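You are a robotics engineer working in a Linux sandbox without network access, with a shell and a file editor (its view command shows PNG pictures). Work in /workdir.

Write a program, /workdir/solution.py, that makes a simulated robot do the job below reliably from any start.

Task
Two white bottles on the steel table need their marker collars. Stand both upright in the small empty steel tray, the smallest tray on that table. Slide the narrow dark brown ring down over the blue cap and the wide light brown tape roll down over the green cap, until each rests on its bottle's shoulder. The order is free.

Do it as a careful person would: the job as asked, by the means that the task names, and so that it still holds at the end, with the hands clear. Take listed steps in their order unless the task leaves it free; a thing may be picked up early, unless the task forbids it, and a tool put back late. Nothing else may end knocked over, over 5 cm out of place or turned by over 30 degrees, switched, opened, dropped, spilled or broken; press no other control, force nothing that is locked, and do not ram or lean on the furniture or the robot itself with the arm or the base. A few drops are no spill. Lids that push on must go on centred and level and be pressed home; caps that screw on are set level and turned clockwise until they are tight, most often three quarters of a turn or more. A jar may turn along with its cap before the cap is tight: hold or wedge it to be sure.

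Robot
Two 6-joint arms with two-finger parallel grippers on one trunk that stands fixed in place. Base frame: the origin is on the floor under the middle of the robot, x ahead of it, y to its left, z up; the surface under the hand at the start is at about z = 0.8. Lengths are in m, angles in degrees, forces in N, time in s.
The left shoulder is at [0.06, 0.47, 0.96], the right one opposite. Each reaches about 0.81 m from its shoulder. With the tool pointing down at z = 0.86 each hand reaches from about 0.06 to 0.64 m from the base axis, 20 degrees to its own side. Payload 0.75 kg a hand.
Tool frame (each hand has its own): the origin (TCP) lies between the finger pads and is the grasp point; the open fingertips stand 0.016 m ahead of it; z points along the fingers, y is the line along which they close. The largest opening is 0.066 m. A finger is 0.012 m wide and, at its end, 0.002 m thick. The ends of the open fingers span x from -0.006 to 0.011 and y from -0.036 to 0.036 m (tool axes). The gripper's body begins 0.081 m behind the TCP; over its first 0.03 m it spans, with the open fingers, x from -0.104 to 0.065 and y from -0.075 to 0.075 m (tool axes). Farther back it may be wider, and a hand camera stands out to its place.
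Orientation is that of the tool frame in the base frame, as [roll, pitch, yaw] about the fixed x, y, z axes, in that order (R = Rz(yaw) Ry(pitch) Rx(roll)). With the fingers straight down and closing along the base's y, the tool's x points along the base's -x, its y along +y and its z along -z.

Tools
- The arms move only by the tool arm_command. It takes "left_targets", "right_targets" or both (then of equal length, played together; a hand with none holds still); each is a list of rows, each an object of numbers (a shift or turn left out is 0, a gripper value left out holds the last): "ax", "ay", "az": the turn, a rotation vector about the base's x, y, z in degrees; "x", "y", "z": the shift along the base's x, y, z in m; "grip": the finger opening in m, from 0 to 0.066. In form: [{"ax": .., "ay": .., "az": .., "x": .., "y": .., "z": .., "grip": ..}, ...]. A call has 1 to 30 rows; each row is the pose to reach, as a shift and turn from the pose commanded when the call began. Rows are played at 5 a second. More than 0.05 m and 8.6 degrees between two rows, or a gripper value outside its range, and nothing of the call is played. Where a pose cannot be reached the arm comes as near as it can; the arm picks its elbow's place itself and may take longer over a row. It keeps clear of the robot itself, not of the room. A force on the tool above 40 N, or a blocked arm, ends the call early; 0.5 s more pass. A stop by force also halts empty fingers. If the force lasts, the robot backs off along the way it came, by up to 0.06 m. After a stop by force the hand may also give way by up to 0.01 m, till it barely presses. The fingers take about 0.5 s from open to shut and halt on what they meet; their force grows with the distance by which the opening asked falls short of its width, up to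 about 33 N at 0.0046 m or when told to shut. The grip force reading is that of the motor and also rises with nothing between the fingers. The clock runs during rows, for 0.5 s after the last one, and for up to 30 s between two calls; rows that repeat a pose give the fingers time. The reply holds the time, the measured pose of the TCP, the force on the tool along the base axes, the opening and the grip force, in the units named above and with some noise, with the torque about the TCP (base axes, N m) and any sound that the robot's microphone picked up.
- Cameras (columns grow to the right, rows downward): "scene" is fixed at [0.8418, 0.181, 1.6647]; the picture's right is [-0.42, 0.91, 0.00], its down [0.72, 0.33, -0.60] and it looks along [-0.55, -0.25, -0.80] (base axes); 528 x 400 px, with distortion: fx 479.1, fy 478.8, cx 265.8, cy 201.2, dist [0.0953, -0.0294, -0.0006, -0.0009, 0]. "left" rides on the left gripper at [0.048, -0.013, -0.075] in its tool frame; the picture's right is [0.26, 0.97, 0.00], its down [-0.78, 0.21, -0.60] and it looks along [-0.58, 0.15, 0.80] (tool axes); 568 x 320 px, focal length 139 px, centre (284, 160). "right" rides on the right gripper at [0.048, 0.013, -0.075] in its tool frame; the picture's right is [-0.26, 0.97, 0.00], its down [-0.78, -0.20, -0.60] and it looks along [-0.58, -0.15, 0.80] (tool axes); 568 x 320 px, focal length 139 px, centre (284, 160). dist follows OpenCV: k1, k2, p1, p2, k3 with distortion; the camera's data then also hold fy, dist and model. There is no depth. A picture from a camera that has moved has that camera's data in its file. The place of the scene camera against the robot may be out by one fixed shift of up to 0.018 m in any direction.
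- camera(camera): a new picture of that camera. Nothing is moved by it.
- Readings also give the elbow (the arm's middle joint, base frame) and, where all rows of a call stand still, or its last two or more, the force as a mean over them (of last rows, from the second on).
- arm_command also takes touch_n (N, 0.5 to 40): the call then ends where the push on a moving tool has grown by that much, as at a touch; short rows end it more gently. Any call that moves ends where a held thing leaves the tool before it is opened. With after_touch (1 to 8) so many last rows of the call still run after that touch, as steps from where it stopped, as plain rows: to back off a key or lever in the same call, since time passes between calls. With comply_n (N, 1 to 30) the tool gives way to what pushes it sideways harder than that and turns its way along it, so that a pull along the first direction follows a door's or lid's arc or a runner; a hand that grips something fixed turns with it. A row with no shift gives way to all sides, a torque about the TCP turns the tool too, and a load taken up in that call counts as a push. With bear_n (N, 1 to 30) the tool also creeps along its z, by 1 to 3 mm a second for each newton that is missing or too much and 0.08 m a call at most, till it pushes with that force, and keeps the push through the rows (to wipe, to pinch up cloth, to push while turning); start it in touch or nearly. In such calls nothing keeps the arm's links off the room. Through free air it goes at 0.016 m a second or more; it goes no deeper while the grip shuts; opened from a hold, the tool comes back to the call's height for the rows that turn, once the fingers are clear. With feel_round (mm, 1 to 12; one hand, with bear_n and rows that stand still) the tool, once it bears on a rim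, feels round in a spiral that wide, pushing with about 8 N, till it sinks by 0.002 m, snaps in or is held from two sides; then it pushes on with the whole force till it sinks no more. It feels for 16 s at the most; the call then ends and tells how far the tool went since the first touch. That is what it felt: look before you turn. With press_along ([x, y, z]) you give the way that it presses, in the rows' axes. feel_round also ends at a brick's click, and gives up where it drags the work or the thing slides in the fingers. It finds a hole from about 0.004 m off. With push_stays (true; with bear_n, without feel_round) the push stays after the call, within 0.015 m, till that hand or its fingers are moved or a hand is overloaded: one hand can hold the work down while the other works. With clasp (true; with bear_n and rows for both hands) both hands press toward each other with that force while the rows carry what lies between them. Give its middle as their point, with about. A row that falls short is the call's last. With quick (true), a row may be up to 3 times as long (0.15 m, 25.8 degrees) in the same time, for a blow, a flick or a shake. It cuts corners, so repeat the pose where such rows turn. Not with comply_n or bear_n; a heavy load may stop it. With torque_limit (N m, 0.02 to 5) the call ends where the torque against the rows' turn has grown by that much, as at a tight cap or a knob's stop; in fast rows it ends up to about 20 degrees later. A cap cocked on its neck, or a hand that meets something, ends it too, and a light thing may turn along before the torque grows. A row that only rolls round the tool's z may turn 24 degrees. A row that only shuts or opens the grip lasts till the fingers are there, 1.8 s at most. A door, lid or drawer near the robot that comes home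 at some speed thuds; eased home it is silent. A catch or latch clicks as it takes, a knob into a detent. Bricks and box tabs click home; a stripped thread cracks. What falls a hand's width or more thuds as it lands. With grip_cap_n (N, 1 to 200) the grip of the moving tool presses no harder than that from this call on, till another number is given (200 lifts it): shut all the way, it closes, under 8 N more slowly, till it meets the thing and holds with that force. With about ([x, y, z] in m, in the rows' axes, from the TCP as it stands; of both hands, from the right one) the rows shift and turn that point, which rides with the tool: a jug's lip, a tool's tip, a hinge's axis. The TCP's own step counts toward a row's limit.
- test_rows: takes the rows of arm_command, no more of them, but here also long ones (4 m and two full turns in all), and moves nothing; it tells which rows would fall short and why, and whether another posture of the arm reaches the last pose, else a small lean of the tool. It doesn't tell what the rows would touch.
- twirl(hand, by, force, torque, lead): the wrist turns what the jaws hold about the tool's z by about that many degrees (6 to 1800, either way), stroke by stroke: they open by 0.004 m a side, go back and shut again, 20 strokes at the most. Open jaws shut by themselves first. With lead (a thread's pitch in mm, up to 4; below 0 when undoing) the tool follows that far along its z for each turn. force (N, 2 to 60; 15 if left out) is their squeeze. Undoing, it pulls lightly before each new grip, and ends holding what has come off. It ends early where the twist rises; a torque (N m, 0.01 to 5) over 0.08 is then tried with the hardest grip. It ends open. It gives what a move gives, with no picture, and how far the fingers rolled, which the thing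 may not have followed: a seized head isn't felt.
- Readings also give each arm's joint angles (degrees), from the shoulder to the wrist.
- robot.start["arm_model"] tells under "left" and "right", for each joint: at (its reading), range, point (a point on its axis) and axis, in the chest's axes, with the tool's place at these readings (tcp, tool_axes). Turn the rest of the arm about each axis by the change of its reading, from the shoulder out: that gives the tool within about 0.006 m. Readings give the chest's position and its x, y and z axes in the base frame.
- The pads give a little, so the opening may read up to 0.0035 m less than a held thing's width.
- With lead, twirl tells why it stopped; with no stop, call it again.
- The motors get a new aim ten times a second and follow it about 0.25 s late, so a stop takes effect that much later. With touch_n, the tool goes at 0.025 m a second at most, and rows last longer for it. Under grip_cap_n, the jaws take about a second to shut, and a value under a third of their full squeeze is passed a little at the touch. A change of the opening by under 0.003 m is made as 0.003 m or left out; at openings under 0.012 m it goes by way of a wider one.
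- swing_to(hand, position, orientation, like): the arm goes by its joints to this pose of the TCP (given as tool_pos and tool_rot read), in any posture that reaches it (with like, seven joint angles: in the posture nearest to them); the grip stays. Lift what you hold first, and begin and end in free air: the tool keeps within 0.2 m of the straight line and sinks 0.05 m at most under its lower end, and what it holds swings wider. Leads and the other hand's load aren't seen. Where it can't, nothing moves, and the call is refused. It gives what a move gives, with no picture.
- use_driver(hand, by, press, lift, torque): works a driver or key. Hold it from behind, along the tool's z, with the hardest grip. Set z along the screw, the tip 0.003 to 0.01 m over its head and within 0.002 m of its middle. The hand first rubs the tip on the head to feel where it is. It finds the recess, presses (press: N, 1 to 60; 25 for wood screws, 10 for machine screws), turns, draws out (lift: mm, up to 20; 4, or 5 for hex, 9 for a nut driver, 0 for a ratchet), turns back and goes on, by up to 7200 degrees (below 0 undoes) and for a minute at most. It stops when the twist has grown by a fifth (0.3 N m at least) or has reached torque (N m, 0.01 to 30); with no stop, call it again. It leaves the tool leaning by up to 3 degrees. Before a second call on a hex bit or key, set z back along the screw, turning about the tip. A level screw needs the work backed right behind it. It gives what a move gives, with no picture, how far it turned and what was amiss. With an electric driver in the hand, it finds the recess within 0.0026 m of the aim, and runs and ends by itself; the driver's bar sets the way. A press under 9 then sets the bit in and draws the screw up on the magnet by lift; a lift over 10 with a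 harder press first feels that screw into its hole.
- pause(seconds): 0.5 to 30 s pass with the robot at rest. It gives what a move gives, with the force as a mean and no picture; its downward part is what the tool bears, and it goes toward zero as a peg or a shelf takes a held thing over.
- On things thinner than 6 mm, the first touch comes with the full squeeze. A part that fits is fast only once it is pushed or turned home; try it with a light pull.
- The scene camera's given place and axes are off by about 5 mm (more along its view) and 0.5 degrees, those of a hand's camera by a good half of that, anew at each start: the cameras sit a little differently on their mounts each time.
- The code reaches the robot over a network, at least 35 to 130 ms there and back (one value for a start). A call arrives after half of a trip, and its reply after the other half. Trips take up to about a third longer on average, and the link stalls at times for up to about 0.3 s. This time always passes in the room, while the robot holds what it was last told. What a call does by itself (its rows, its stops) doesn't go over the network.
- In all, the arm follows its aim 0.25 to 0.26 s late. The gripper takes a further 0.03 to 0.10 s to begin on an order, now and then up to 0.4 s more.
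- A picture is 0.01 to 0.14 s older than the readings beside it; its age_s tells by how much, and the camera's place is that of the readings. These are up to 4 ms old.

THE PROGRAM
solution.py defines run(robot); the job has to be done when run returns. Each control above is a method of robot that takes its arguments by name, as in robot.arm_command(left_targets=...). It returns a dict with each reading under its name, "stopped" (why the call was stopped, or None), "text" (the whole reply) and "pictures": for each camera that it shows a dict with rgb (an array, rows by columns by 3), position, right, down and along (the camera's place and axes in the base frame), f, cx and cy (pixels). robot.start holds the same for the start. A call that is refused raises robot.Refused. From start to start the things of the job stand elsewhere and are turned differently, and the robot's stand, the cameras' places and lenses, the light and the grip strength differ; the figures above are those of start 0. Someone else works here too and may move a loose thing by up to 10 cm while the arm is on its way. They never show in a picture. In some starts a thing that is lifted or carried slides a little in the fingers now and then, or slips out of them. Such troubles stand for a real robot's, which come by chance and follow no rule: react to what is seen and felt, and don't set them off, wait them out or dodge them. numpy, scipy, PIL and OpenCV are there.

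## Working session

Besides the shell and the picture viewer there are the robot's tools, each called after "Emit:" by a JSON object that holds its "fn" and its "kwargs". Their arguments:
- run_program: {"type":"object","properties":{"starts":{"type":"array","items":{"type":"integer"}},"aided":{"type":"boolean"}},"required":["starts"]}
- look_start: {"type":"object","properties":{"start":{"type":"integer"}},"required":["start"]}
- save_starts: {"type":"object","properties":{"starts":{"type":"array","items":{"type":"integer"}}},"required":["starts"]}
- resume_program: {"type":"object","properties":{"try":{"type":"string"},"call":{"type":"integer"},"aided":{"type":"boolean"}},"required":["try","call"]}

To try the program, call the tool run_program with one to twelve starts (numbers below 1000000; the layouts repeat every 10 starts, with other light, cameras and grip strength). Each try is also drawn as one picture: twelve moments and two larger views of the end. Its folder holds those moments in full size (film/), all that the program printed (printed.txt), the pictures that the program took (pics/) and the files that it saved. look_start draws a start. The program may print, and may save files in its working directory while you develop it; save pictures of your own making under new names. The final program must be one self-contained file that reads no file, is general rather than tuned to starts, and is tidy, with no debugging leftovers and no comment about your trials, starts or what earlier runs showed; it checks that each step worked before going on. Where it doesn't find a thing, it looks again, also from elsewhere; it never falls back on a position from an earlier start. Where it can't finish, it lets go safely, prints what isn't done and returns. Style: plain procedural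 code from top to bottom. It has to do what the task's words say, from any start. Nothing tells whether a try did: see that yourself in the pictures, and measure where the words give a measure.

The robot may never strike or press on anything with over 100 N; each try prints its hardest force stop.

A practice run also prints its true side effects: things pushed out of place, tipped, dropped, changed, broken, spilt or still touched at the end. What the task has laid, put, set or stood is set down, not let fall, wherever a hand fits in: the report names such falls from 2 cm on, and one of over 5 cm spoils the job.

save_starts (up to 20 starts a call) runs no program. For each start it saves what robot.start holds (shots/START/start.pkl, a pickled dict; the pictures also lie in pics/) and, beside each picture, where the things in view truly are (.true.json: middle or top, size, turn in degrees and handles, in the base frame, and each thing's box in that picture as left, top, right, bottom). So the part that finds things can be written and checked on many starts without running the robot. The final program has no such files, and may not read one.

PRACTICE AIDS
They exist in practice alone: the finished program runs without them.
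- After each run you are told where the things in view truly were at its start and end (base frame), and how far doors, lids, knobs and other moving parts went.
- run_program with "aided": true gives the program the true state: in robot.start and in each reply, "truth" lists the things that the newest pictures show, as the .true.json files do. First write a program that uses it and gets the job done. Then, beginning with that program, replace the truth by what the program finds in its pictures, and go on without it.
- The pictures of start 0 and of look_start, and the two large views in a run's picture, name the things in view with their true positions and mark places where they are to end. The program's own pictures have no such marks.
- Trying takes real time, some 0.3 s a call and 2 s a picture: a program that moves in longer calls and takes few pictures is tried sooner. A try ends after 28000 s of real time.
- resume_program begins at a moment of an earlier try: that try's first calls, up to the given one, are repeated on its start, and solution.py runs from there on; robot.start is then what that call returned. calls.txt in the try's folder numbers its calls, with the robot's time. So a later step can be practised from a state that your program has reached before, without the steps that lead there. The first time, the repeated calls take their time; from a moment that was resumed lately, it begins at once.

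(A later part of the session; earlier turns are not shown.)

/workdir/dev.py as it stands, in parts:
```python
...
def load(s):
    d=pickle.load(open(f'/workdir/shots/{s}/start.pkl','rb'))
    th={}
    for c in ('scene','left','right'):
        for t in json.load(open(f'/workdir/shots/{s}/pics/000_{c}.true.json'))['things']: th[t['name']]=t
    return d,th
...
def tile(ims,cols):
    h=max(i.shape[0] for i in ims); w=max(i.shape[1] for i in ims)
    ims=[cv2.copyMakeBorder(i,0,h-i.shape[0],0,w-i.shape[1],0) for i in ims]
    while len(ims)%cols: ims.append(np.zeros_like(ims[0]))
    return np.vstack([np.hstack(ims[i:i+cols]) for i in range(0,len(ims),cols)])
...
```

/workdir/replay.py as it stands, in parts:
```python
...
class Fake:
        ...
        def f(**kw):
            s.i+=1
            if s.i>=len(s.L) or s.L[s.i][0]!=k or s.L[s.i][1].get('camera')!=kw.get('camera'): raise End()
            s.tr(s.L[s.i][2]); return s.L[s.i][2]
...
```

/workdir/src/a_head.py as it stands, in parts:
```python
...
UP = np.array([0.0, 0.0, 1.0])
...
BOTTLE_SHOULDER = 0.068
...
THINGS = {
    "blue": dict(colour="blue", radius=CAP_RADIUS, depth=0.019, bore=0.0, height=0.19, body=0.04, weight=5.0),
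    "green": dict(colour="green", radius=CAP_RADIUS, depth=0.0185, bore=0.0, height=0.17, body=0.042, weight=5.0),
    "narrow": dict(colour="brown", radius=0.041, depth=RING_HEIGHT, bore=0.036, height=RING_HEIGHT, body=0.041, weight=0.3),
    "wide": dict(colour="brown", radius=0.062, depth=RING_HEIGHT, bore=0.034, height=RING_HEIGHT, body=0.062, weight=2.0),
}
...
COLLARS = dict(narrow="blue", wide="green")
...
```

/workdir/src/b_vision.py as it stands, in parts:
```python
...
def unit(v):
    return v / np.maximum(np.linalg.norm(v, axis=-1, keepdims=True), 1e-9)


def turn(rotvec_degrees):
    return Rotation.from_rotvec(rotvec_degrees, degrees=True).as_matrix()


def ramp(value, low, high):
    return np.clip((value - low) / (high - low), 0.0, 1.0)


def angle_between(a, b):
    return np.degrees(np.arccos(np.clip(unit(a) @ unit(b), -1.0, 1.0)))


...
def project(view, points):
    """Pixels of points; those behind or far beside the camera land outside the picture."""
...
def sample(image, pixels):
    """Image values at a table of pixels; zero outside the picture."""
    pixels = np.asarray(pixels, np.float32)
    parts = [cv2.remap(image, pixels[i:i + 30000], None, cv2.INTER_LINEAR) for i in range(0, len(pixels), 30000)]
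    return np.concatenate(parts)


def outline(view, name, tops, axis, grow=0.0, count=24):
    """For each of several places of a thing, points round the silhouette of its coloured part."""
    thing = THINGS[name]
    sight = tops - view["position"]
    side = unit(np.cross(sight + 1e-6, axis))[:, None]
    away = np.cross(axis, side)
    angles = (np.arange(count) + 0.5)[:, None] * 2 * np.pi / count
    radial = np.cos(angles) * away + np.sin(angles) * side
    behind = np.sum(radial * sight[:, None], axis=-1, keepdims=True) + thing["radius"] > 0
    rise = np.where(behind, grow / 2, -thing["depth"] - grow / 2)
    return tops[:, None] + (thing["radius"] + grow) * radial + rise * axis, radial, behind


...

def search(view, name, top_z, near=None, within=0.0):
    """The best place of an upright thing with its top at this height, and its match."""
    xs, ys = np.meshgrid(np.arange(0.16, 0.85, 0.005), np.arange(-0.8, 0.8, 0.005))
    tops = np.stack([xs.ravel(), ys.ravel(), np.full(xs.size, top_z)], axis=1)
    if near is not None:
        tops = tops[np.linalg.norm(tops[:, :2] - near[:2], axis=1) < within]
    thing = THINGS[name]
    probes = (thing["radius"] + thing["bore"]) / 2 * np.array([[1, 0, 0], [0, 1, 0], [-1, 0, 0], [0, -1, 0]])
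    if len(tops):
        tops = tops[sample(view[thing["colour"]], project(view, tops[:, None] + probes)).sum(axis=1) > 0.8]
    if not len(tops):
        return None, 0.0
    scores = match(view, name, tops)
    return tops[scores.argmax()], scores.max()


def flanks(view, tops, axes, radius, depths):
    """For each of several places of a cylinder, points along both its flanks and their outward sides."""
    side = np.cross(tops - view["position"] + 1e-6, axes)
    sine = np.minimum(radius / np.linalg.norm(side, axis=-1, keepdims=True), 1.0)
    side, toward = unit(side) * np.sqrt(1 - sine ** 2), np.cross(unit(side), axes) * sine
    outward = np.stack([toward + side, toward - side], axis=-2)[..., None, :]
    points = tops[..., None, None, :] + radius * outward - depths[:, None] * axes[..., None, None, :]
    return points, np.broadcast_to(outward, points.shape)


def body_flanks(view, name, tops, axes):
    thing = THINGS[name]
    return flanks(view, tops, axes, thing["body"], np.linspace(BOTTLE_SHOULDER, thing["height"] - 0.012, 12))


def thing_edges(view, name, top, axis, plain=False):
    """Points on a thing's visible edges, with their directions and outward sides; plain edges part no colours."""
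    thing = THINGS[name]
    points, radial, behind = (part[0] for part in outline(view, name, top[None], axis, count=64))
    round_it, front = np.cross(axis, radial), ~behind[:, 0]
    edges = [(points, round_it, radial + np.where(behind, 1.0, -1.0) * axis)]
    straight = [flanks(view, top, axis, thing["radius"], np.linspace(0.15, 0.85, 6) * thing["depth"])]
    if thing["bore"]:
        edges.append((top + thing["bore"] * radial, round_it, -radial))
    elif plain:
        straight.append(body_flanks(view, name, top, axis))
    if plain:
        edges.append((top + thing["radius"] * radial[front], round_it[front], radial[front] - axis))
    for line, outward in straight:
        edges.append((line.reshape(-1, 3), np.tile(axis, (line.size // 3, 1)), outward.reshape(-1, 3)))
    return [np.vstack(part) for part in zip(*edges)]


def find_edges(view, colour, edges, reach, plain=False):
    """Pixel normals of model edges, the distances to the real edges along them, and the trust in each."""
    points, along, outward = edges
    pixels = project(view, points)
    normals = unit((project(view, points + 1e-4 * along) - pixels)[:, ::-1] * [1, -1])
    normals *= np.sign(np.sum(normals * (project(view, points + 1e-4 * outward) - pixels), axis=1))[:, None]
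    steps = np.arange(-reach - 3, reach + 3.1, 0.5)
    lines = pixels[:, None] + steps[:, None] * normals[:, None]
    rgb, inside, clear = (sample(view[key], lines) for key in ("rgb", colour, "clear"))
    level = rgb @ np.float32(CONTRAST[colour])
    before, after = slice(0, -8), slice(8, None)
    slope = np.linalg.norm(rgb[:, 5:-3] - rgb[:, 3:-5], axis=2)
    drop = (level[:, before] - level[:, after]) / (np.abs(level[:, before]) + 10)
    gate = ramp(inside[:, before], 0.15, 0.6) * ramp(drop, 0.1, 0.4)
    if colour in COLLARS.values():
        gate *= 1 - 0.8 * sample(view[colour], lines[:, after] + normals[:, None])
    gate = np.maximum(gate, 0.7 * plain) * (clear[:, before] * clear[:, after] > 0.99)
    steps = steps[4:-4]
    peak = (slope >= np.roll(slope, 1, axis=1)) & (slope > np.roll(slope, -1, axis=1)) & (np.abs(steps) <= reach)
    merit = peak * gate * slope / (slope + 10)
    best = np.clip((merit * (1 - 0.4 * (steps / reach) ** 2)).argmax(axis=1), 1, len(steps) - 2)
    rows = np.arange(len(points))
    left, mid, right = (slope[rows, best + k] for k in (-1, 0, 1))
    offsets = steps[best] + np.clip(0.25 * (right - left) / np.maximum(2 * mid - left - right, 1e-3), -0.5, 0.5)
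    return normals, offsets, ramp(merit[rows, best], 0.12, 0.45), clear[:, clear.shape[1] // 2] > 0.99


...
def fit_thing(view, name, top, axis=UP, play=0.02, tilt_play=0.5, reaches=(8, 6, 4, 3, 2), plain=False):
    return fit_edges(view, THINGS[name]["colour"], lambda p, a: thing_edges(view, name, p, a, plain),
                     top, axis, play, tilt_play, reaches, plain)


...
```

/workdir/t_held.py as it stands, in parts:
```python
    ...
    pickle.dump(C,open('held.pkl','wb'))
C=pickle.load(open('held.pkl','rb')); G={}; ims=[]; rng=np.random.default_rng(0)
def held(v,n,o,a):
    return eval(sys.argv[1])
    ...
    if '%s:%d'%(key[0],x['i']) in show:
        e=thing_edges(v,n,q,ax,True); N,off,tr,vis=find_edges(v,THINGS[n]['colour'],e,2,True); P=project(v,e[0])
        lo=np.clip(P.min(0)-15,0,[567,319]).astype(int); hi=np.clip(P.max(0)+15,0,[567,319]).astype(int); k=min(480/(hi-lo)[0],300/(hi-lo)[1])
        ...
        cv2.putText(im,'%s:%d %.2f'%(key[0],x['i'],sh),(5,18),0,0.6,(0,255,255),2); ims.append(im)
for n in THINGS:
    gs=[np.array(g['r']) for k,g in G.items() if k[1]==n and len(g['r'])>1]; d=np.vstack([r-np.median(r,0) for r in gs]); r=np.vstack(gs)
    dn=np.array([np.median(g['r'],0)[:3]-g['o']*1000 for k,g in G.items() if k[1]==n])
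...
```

View /workdir/v/z.png

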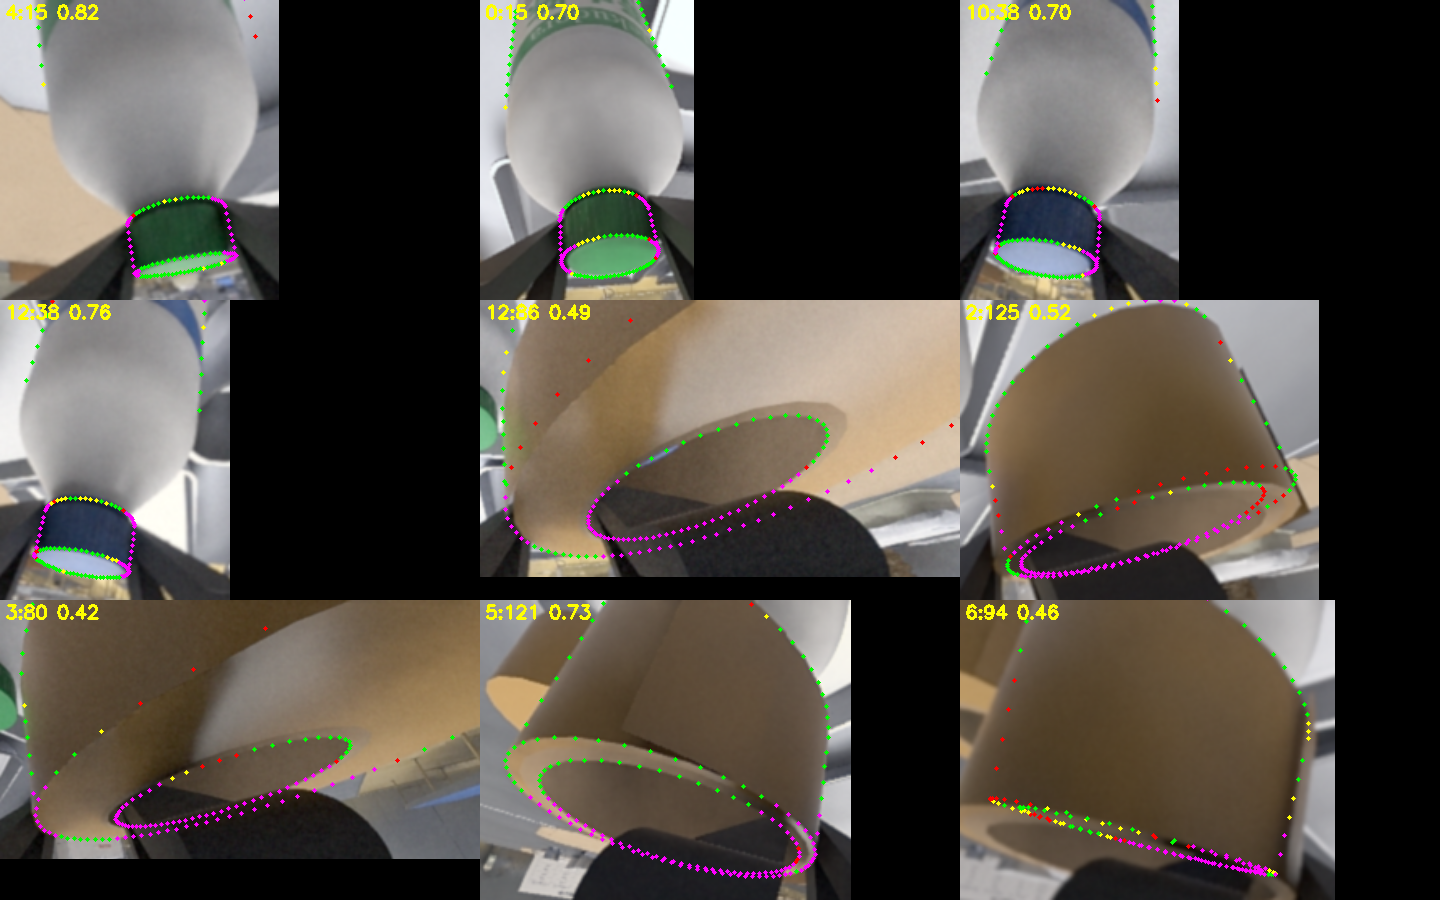

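```bash
cd /workdir && python3 - <<'E'
s=open('src/b_vision.py').read()
a=s.index('def outline'); b=s.index('def search(')
s=s[:a]+'''def outline(view, name, tops, axes, grow=0.0, count=24):
    """For each of several poses of a thing, points round the silhouette of its coloured part."""
    thing, axes = THINGS[name], axes[..., None, :]
    sight = tops[:, None] - view["position"]
    side = unit(np.cross(sight + 1e-6, axes))
    angles = (np.arange(count) + 0.5)[:, None] * 2 * np.pi / count
    radial = np.cos(angles) * np.cross(axes, side) + np.sin(angles) * side
    behind = np.sum(radial * sight, axis=-1, keepdims=True) + thing["radius"] > 0
    on_top = behind == (np.sum(sight * axes, axis=-1, keepdims=True) < 0)
    rise = np.where(on_top, grow / 2, -thing["depth"] - grow / 2)
    return tops[:, None] + (thing["radius"] + grow) * radial + rise * axes, radial, on_top


def match(view, name, tops, axes=UP):
    """How well (up to 1) the colours fit a thing in each of these poses."""
    thing = THINGS[name]
    colour = view[thing["colour"]]
    pixel = np.median(np.linalg.norm(tops - view["position"], axis=1)) / view["focal"][0]
    margin = 0.002 + 1.3 * pixel
    inner, radial, _ = outline(view, name, tops, axes, -min(margin, 0.004))
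    outer = outline(view, name, tops, axes, margin + 0.003)[0]
    face = tops[:, None] + (thing["radius"] + thing["bore"]) / 2 * radial
    inner, outer = project(view, np.hstack([inner, face])), project(view, outer)
    seen_in = sample(view["clear"], inner)
    seen_out = sample(view["clear"], outer)
    size = 2 * min(int(0.003 / pixel + 0.4), 4) + 1
    filled = sample(cv2.dilate(colour, np.ones((size, size), np.uint8)), inner)
    filled = (filled * seen_in).sum(axis=1) / (seen_in.sum(axis=1) + 1)
    spilt = (sample(colour, outer) * seen_out).sum(axis=1) / (seen_out.sum(axis=1) + 0.1)
    return (filled - spilt) * ramp(seen_in.mean(axis=1), 0.15, 0.7)


'''+s[b:]
a=s.index('def flanks'); b=s.index('def find_edges')
s=s[:a]+'''def flanks(view, tops, axes, radius, depths):
    """For each of several poses of a cylinder, the edges along both its flanks."""
    side = np.cross(tops - view["position"] + 1e-6, axes)
    sine = np.minimum(radius / np.linalg.norm(side, axis=1, keepdims=True), 1.0)
    side, toward = unit(side) * np.sqrt(1 - sine ** 2), np.cross(unit(side), axes) * sine
    outward = np.stack([toward + side, toward - side], axis=1).repeat(len(depths), axis=1)
    along = np.broadcast_to(axes[:, None], outward.shape)
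    return tops[:, None] + radius * outward - np.tile(depths, 2)[:, None] * along, along, outward


def thing_edges(view, name, tops, axes, plain=False, count=64):
    """Points on a thing's visible edges, with their directions and outward sides; plain edges part no colours."""
    thing, front = THINGS[name], slice(count // 3, 2 * count // 3)
    points, radial, on_top = outline(view, name, tops, axes, count=count)
    round_it = np.cross(axes[:, None], radial)
    edges = [(points, round_it, radial + np.where(on_top, 1.0, -1.0) * axes[:, None]),
             flanks(view, tops, axes, thing["radius"], np.linspace(0.15, 0.85, 6) * thing["depth"])]
    if thing["bore"]:
        edges.append((tops[:, None] + thing["bore"] * radial, round_it, -radial))
    elif plain:
        edges.append(flanks(view, tops, axes, thing["body"], np.linspace(BOTTLE_SHOULDER, thing["height"] - 0.012, 16)))
    if plain:
        rim = (tops[:, None] + thing["radius"] * radial, round_it, radial - axes[:, None])
        edges.append([part[:, front] for part in rim])
    return [np.hstack(part) for part in zip(*edges)]


def edge_map(view, blur):
    """The strength of the picture's edges, by the cosine and sine of twice their direction."""
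    gy, gx = np.gradient(np.log(view["rgb"] + 30), axis=(0, 1))
    energy = np.sum(gx * gx + gy * gy, axis=2, keepdims=True)
    lines = np.dstack([np.sum(gy * gy - gx * gx, axis=2), np.sum(-2 * gx * gy, axis=2)]) / (energy + 0.001)
    return cv2.GaussianBlur(lines * view["clear"][..., None], (0, 0), blur) * (0.5 + blur / 3)


def edge_match(view, lines, name, tops, axes):
    """How well (up to 1) the edges fit a thing in each of these poses."""
    points, along, _ = thing_edges(view, name, tops, axes, True, 32)
    pixels = project(view, points)
    dx, dy = unit(project(view, points + 1e-4 * along) - pixels).transpose(2, 0, 1)
    cos2, sin2 = sample(lines, pixels).transpose(2, 0, 1)
    return np.mean(cos2 * (dx * dx - dy * dy) + sin2 * 2 * dx * dy, axis=1)


def hunt(views, name, tops, axes, play, tilt_play, blur):
    """From these guesses of a thing's pose, close in on the one that fits the views best: top, axis and match."""
    random = np.random.default_rng(0)
    for scale in (1.0, 0.7, 0.5, 0.3, 0.2):
        scores = sum(0.5 * match(view, name, tops, axes) + edge_match(view, edge_map(view, 1 + blur * scale), name, tops, axes)
                     for view in views) / (1.5 * len(views))
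        best = np.argsort(-scores)[:15]
        found = tops[best[0]], axes[best[0]], scores[best[0]]
        noise = scale * random.normal(size=(2, 600, 3)) * (np.arange(600) >= len(best))[:, None]
        best = np.resize(best, 600)
        tops, axes = tops[best] + noise[0] * play, unit(axes[best] + noise[1] * np.radians(tilt_play))
    return found


'''+s[b:]
s=s.replace('''lambda p, a: thing_edges(view, name, p, a, plain),
                     top''','''
                     lambda p, a: [part[0] for part in thing_edges(view, name, p[None], a[None], plain)],
                     top''').replace('["colour"], \n','["colour"],\n')
open('src/b_vision.py','w').write(s)
s=open('t_held.py').read().replace("e=thing_edges(v,n,q,ax,True)","e=[z[0] for z in thing_edges(v,n,q[None],ax[None],True)]")
s=s.replace("def held(v,n,o,a):","""def H(v,n,o,a):
    g=np.array(np.meshgrid(np.arange(-12,13,3),np.arange(-9,16,3),np.arange(-16,17,4))).reshape(3,-1).T
    q,ax,sc=hunt([v],n,o+g[:,[0,0,1]]*[1e-3,0,1e-3],turn(g[:,2:]*[0,1,0])@a,np.array([.002,.0012,.002]),3,4)
    return fit_thing(v,n,q,ax,0.002,2,(3,2),True)[:2]+(sc,)
def held(v,n,o,a):""")
open('t_held.py','w').write(s)
E
export OMP_NUM_THREADS=1 OPENBLAS_NUM_THREADS=1
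time python3 t_held.py 'H(v,n,o,a)' 4
```

```text
blue sd [3.4  0.86 5.72 3.28 1.1 ] max [12.64  4.03 20.54 13.28  4.33] share [0.48 0.5  0.58] tilt err 1.6+-3.4 vs nominal [0.44 0.56 5.27] [5.72 0.85 5.98]
green sd [0.69 0.41 0.82 1.88 0.89] max [ 2.57  1.61  3.43 10.91  5.1 ] share [0.53 0.59 0.65] tilt err 0.7+-1.8 vs nominal [-2.24  1.47  0.32] [1.44 0.58 1.13]
narrow sd [4.28 0.8  7.49 8.5  1.74] max [18.67  3.5  28.48 42.    7.89] share [0.26 0.31 0.38] tilt err 4.7+-7.4 vs nominal [2.69 0.59 1.4 ] [2.07 1.31 8.44]
wide sd [1.06 0.85 1.62 1.8  0.89] max [ 5.53  2.88  7.64 10.03  4.18] share [0.26 0.29 0.34] tilt err 1.9+-2.5 vs nominal [ 4.2   0.67 -1.49] [1.92 1.64 2.71]
real	0m50.364s
user	0m46.587s
sys	0m3.755s
```

View /workdir/v/z.png

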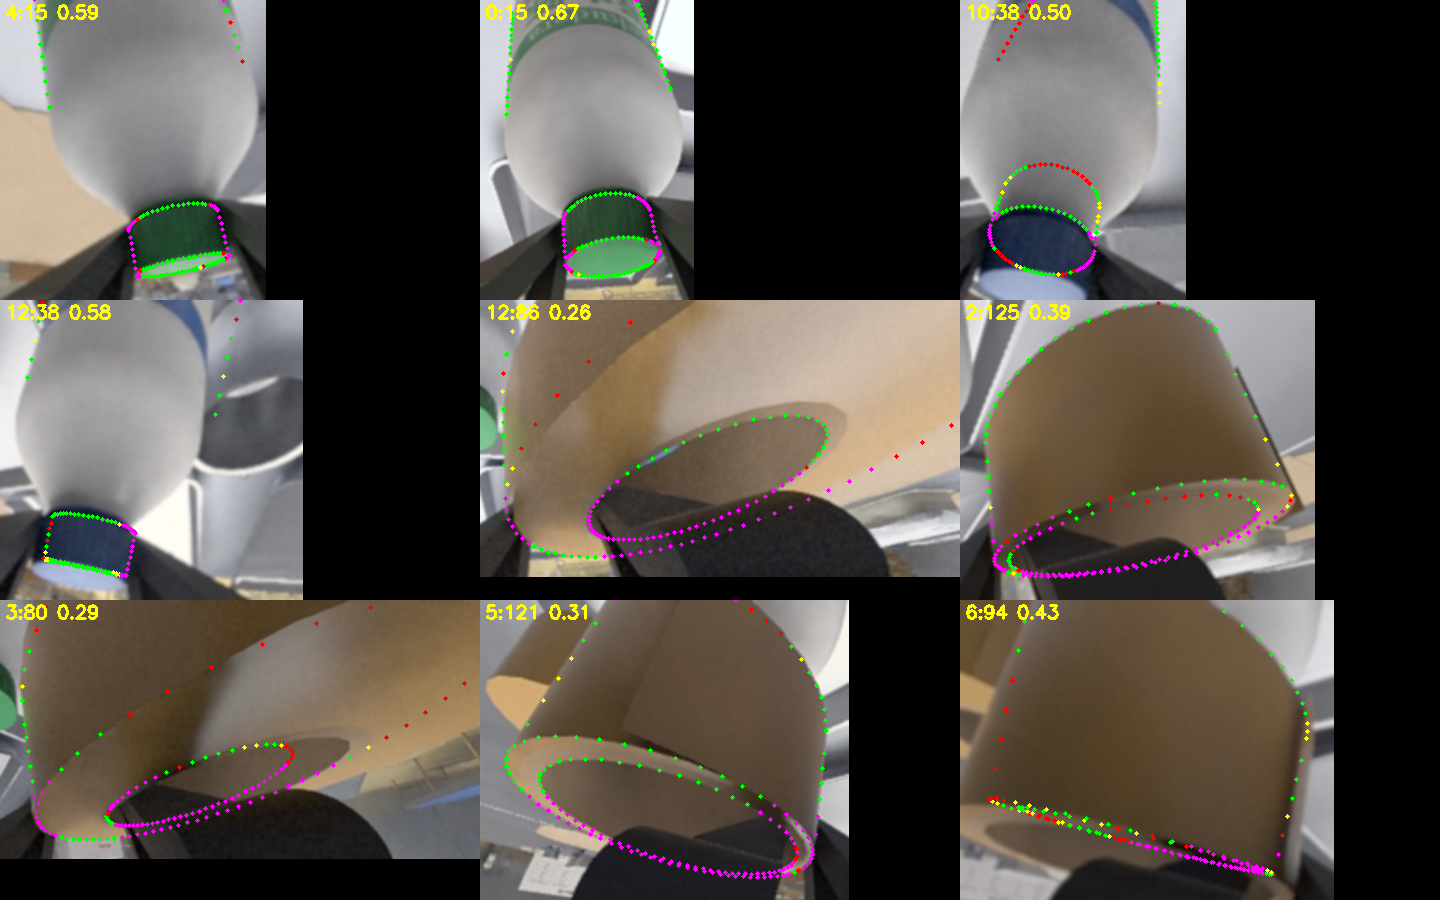

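```bash
cd /workdir && python3 - <<'E'
s=open('t_held.py').read()
s=s.replace("def held(v,n,o,a):","""P=[.008,.002,.008]
def A(v,n,o,a): return fit_thing(v,n,o,a,P,8,(24,20,16,12,10,8,6,4,3))
def B(v,n,o,a):
    q,ax,sh=A(v,n,o,a); return fit_thing(v,n,q,ax,[.002,.001,.002],2,(6,4,3,2),True)
def M(v,n,o,a):
    F=[B(v,n,o+np.array(d)/1000,turn([0,t,0])@a) for d,t in (((0,0,0),0),((5,0,0),0),((-5,0,0),0),((0,0,6),0),((0,0,-6),0),((0,0,0),10),((0,0,0),-10))]
    return max(F,key=lambda f:f[2]-np.linalg.norm(f[0]-o)*10-angle_between(f[1],a)/200)
def held(v,n,o,a):""").replace("P=project(v,e[0])","Q=project(v,e[0])").replace("P.min","Q.min").replace("P.max","Q.max").replace("zip(P,","zip(Q,")
open('t_held.py','w').write(s)
E
export OMP_NUM_THREADS=1 OPENBLAS_NUM_THREADS=1
(for f in A B; do echo $f; python3 t_held.py "$f(v,n,o,a)" 4; done; echo B0;  python3 t_held.py "B(v,n,o,a)" 0 ) > /tmp/a & (echo M; python3 t_held.py "M(v,n,o,a)" 4) > /tmp/b; wait; cat /tmp/a /tmp/b | sed -E 's/ +/ /g'
```

```text
A
blue sd [2.16 0.32 1.68 6.37 1.03] max [10.44 0.98 5.03 21.86 3.64] share [0.2 0.47 0.76] tilt err 3.8+-5.4 vs nominal [ 0.27 -0.07 -1.65] [1.2 0.76 1.31]
green sd [0.9 0.21 0.74 2.76 0.86] max [ 4.88 0.57 2.15 16.32 2.63] share [0.6 0.9 0.95] tilt err 2.9+-2.6 vs nominal [ 0.78 1.73 -1.36] [2.31 0.69 0.89]
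narrow sd [1.79 0.99 2.88 5.8 1.58] max [11.09 3.69 14.71 34.89 7.24] share [0.13 0.31 0.51] tilt err 1.1+-4.2 vs nominal [ 2.72 1.01 -3.49] [2.11 1.31 2.89]
wide sd [2.26 0.8 3.24 5.32 1.65] max [14.07 3.21 17.34 25.47 9.41] share [0.07 0.31 0.49] tilt err 1.8+-4.6 vs nominal [ 5.07 1.64 -3.72] [1.36 0.88 1.46]
B
blue sd [2.15 0.46 1.47 5.61 0.91] max [11.44 1.69 6.77 21.66 4.15] share [0.58 0.67 0.79] tilt err 2.5+-5.9 vs nominal [ 0.07 0.04 -2.06] [1.63 0.97 1.12]
green sd [1.13 0.21 0.67 2.75 0.57] max [ 5.04 0.54 2.1 15.78 2.24] share [0.67 0.7 0.79] tilt err 1.5+-2.8 vs nominal [ 0.63 1.9 -1.8 ] [2.83 0.77 0.98]
narrow sd [1.68 0.97 2.71 5.78 1.56] max [ 9.96 3.58 13.7 35. 7.44] share [0.17 0.48 0.82] tilt err 1.1+-4.3 vs nominal [ 2.71 1.1 -3.75] [2.02 1.42 2.76]
wide sd [2.2 0.82 3.41 5.42 1.71] max [13.06 3.83 20. 25.55 9.86] share [0.17 0.4 0.52] tilt err 1.7+-4.8 vs nominal [ 4.98 1.62 -3.73] [1.32 1.01 1.59]
B0
blue sd [0.5 0.29 0.72 0.9 0.44] max [1.5 1.16 2.09 2.61 1.47] share [0.57 0.72 0.8 ] tilt err 0.3+-0.9 vs nominal [-0. 0.09 -2.14] [1.52 1. 0.85]
green sd [0.76 0.2 0.65 0.79 0.46] max [3.05 0.62 2.07 2.24 2.14] share [0.67 0.69 0.79] tilt err 1.7+-3.3 vs nominal [ 0.71 1.89 -1.87] [2.89 0.78 1.02]
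narrow sd [1.04 0.62 3.26 3.51 1.33] max [ 6.96 2.91 20.26 17.74 8.16] share [0.27 0.5 0.82] tilt err 0.9+-3.2 vs nominal [ 2.81 0.83 -3.92] [2.09 1.38 2.19]
wide sd [0.44 0.71 0.57 0.84 0.51] max [1.43 3.92 2.75 3.77 2.29] share [0.32 0.43 0.52] tilt err 0.6+-0.9 vs nominal [ 4.96 1.63 -3.73] [1.35 1. 1.6 ]
M
blue sd [1.06 0.36 1.49 3.71 0.67] max [ 3.81 1.07 5.17 17.02 2.18] share [0.67 0.75 0.81] tilt err 1.1+-3.7 vs nominal [-0.07 0.14 -2.05] [1.52 0.94 1.11]
green sd [1.24 0.29 0.7 2.55 0.46] max [ 5.22 0.9 2.1 14.74 1.67] share [0.69 0.76 0.82] tilt err 1.0+-2.1 vs nominal [ 0.31 1.97 -1.94] [2.11 0.66 1.34]
narrow sd [1.05 0.83 2.43 5.53 1.54] max [ 5.64 2.95 15.56 38.31 7.25] share [0.21 0.57 0.82] tilt err 0.7+-4.3 vs nominal [ 2.69 1.05 -4.38] [2. 1.53 2.26]
wide sd [0.45 0.76 0.56 0.94 0.54] max [1.36 3.89 2.84 3.75 2.28] share [0.37 0.43 0.53] tilt err 0.7+-0.9 vs nominal [ 4.99 1.6 -3.72] [1.36 1.06 1.6 ]
```

```bash
cd /workdir && python3 - <<'E'
s=open('t_held.py').read()
s=s.replace("def held(v,n,o,a):","""def soft(v):
    r,g,b=v['rgb'].transpose(2,0,1); return dict(v,brown=ramp((r-b)/(r+b+12),0.0,0.12),blue=ramp((b-r)/(b+r+12),0.09,0.2))
def small(v,k=2):
    w={key:cv2.resize(v[key],None,fx=1/k,fy=1/k,interpolation=cv2.INTER_AREA) for key in ('rgb','clear','blue','green','brown')}
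    return dict(v,**w,focal=v['focal']/k,centre=(v['centre']+.5)/k-.5)
def B2(v,w,n,o,a):
    q,ax,sh=fit_thing(w,n,o,a,P,12,(8,6,6,4,4,3,2)); return fit_thing(v,n,q,ax,[.002,.001,.002],2,(6,4,3,2),True)
def M2(v,w,n,o,a):
    F=[B2(v,w,n,o+np.array(d)/1000,turn([0,t,0])@a) for d,t in (((0,0,0),0),((5,0,0),0),((-5,0,0),0),((0,0,6),0),((0,0,-6),0),((0,0,0),10),((0,0,0),-10))]
    return max(F,key=lambda f:f[2]-np.linalg.norm(f[0]-o)*10-angle_between(f[1],a)/200)
def held(v,n,o,a):""")
open('t_held.py','w').write(s)
E
export OMP_NUM_THREADS=1 OPENBLAS_NUM_THREADS=1
(for f in 'M2(v,soft(v),n,o,a)' 'M2(v,small(v,4 if n in COLLARS else 2),n,o,a)'; do echo $f; python3 t_held.py "$f" 4; done) > /tmp/a & (for f in 'M2(v,small(soft(v)),n,o,a)' 'M2(v,small(soft(v),4 if n in COLLARS else 1),n,o,a)' 'B2(v,small(soft(v),4 if n in COLLARS else 1),n,o,a)'; do echo $f; python3 t_held.py "$f" 4; done) > /tmp/b; wait; cat /tmp/a /tmp/b | sed -E 's/ +/ /g; s/vs nom.*//'
```

```text
M2(v,soft(v),n,o,a)
blue sd [2.93 0.48 1.78 2.63 0.79] max [13.79 1.73 7.25 15.23 4.64] share [0.56 0.75 0.8 ] tilt err 0.8+-3.1 
green sd [1.08 0.32 1.03 0.99 0.53] max [4.77 1.31 4.7 3.37 1.74] share [0.69 0.76 0.82] tilt err 0.7+-1.1 
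narrow sd [0.9 0.62 0.8 2.08 0.96] max [ 5.25 3. 4.86 12.88 4.4 ] share [0.42 0.62 0.82] tilt err -0.1+-0.6 
wide sd [3.56 0.65 2.12 5.09 0.79] max [18.22 2.71 9.97 33.37 2.6 ] share [0.31 0.39 0.52] tilt err 1.4+-4.6 
M2(v,small(v,4 if n in COLLARS else 2),n,o,a)
blue sd [1.11 0.42 1.63 2.61 0.93] max [ 3.97 1.74 7.25 15.33 4.4 ] share [0.67 0.75 0.82] tilt err 0.8+-2.6 
green sd [1.36 0.37 1.58 5.99 1.26] max [ 5.77 1.05 7.9 32.76 4.55] share [0.63 0.72 0.8 ] tilt err 2.4+-5.5 
narrow sd [1.5 0.49 1.29 2.39 1. ] max [10.22 1.73 4.52 13.22 3.75] share [0.16 0.43 0.82] tilt err 0.3+-1.9 
wide sd [0.91 0.36 1.62 2.18 1. ] max [ 6.03 1.13 10.71 14.71 5.72] share [0.35 0.44 0.52] tilt err 1.0+-2.3 
M2(v,small(soft(v)),n,o,a)
blue sd [1.11 0.37 1.5 2.63 1.17] max [ 3.76 1.09 5.13 15.39 4.75] share [0.7 0.77 0.83] tilt err 0.8+-2.5 
green sd [1.36 0.37 1.58 5.99 1.26] max [ 5.77 1.05 7.9 32.76 4.55] share [0.63 0.72 0.8 ] tilt err 2.4+-5.5 
narrow sd [0.75 0.48 0.91 1.74 0.66] max [4.45 2.7 4.83 9.2 3.61] share [0.26 0.64 0.82] tilt err -0.2+-0.7 
wide sd [1.64 0.39 0.9 4.01 1.12] max [11.81 1.49 5. 29.67 7.34] share [0.35 0.43 0.53] tilt err 1.2+-4.0 
M2(v,small(soft(v),4 if n in COLLARS else 1),n,o,a)
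blue sd [2.93 0.48 1.78 2.63 0.79] max [13.79 1.73 7.25 15.23 4.64] share [0.56 0.75 0.8 ] tilt err 0.8+-3.1 
green sd [1.08 0.32 1.03 0.99 0.53] max [4.77 1.31 4.7 3.37 1.74] share [0.69 0.76 0.82] tilt err 0.7+-1.1 
narrow sd [1.2 0.47 0.71 1.6 1. ] max [ 8.67 2.03 2.62 10.6 4.06] share [0.19 0.47 0.83] tilt err -0.0+-1.3 
wide sd [1.62 0.38 0.88 4.47 0.9 ] max [11.84 1.22 3.45 32.48 4.42] share [0.39 0.44 0.53] tilt err 1.5+-4.8 
B2(v,small(soft(v),4 if n in COLLARS else 1),n,o,a)
blue sd [3.63 0.55 1.39 7.2 1.66] max [14.47 1.63 4.68 28.67 6.51] share [0.29 0.65 0.77] tilt err 3.1+-7.2 
green sd [1.42 0.28 1.72 1.57 0.38] max [5.53 1.17 9.3 7.33 1.69] share [0.3 0.68 0.79] tilt err 0.9+-1.3 
narrow sd [3.36 0.51 1.66 2.91 0.97] max [18.02 1.95 9.09 12.76 3.54] share [0.15 0.34 0.81] tilt err 0.2+-1.7 
wide sd [1.82 0.45 2.15 3.11 1.31] max [ 9.77 1.77 12.35 15.14 7.63] share [0.16 0.4 0.51] tilt err 1.5+-2.9 
```

```bash
cd /workdir && python3 - <<'E'
s=open('t_held.py').read()
s=s.replace("def held(v,n,o,a):","""def sb(v,lo,hi):
    r,g,b=v['rgb'].transpose(2,0,1); return dict(v,brown=ramp((r-b)/(r+b+12),lo,hi))
def held(v,n,o,a):""").replace("C=pickle.load(open('held.pkl','rb'));","C=[x for x in pickle.load(open('held.pkl','rb')) if x['name'] in COLLARS];").replace("for n in THINGS:\n    gs","for n in COLLARS:\n    gs")
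open('t_held.py','w').write(s)
E
export OMP_NUM_THREADS=1 OPENBLAS_NUM_THREADS=1
(for k in 0 3; do python3 t_held.py 'M(sb(v,0,0.12),n,o,a)' $k; done) > /tmp/a & (for k in 0 3; do python3 t_held.py 'M(sb(v,-0.02,0.1),n,o,a)' $k; done) > /tmp/b; wait; cat /tmp/a /tmp/b | sed -E 's/ +/ /g; s/vs nom.*//'
```

```text
narrow sd [0.34 0.38 0.43 0.53 0.56] max [1.17 1.84 2.02 2.76 2.34] share [0.46 0.64 0.83] tilt err -0.1+-0.7 
wide sd [0.42 0.55 0.53 0.78 0.51] max [1.19 3.65 2.45 3.5 2.28] share [0.36 0.45 0.52] tilt err 0.7+-0.9 
narrow sd [1.08 0.67 1.66 2.54 1.06] max [ 7.45 2.8 11.13 17.23 4.81] share [0.36 0.61 0.83] tilt err 0.3+-2.0 
wide sd [0.43 0.62 0.62 0.8 0.54] max [2.02 3.26 2.43 3.66 2.25] share [0.35 0.44 0.52] tilt err 0.7+-0.9 
narrow sd [0.35 0.39 0.45 0.55 0.59] max [1.16 1.84 1.95 2.77 2.4 ] share [0.46 0.63 0.83] tilt err -0.1+-0.7 
wide sd [0.4 0.58 0.56 0.83 0.53] max [1.45 3.81 2.44 3.61 2.28] share [0.36 0.45 0.53] tilt err 0.7+-0.9 
narrow sd [0.36 0.44 0.57 0.48 0.77] max [1.17 2. 2.44 2.72 2.77] share [0.43 0.61 0.83] tilt err -0.0+-0.7 
wide sd [0.42 0.6 0.72 0.86 0.58] max [1.32 3.94 3.47 3.73 2.77] share [0.36 0.44 0.52] tilt err 0.6+-0.9 
```

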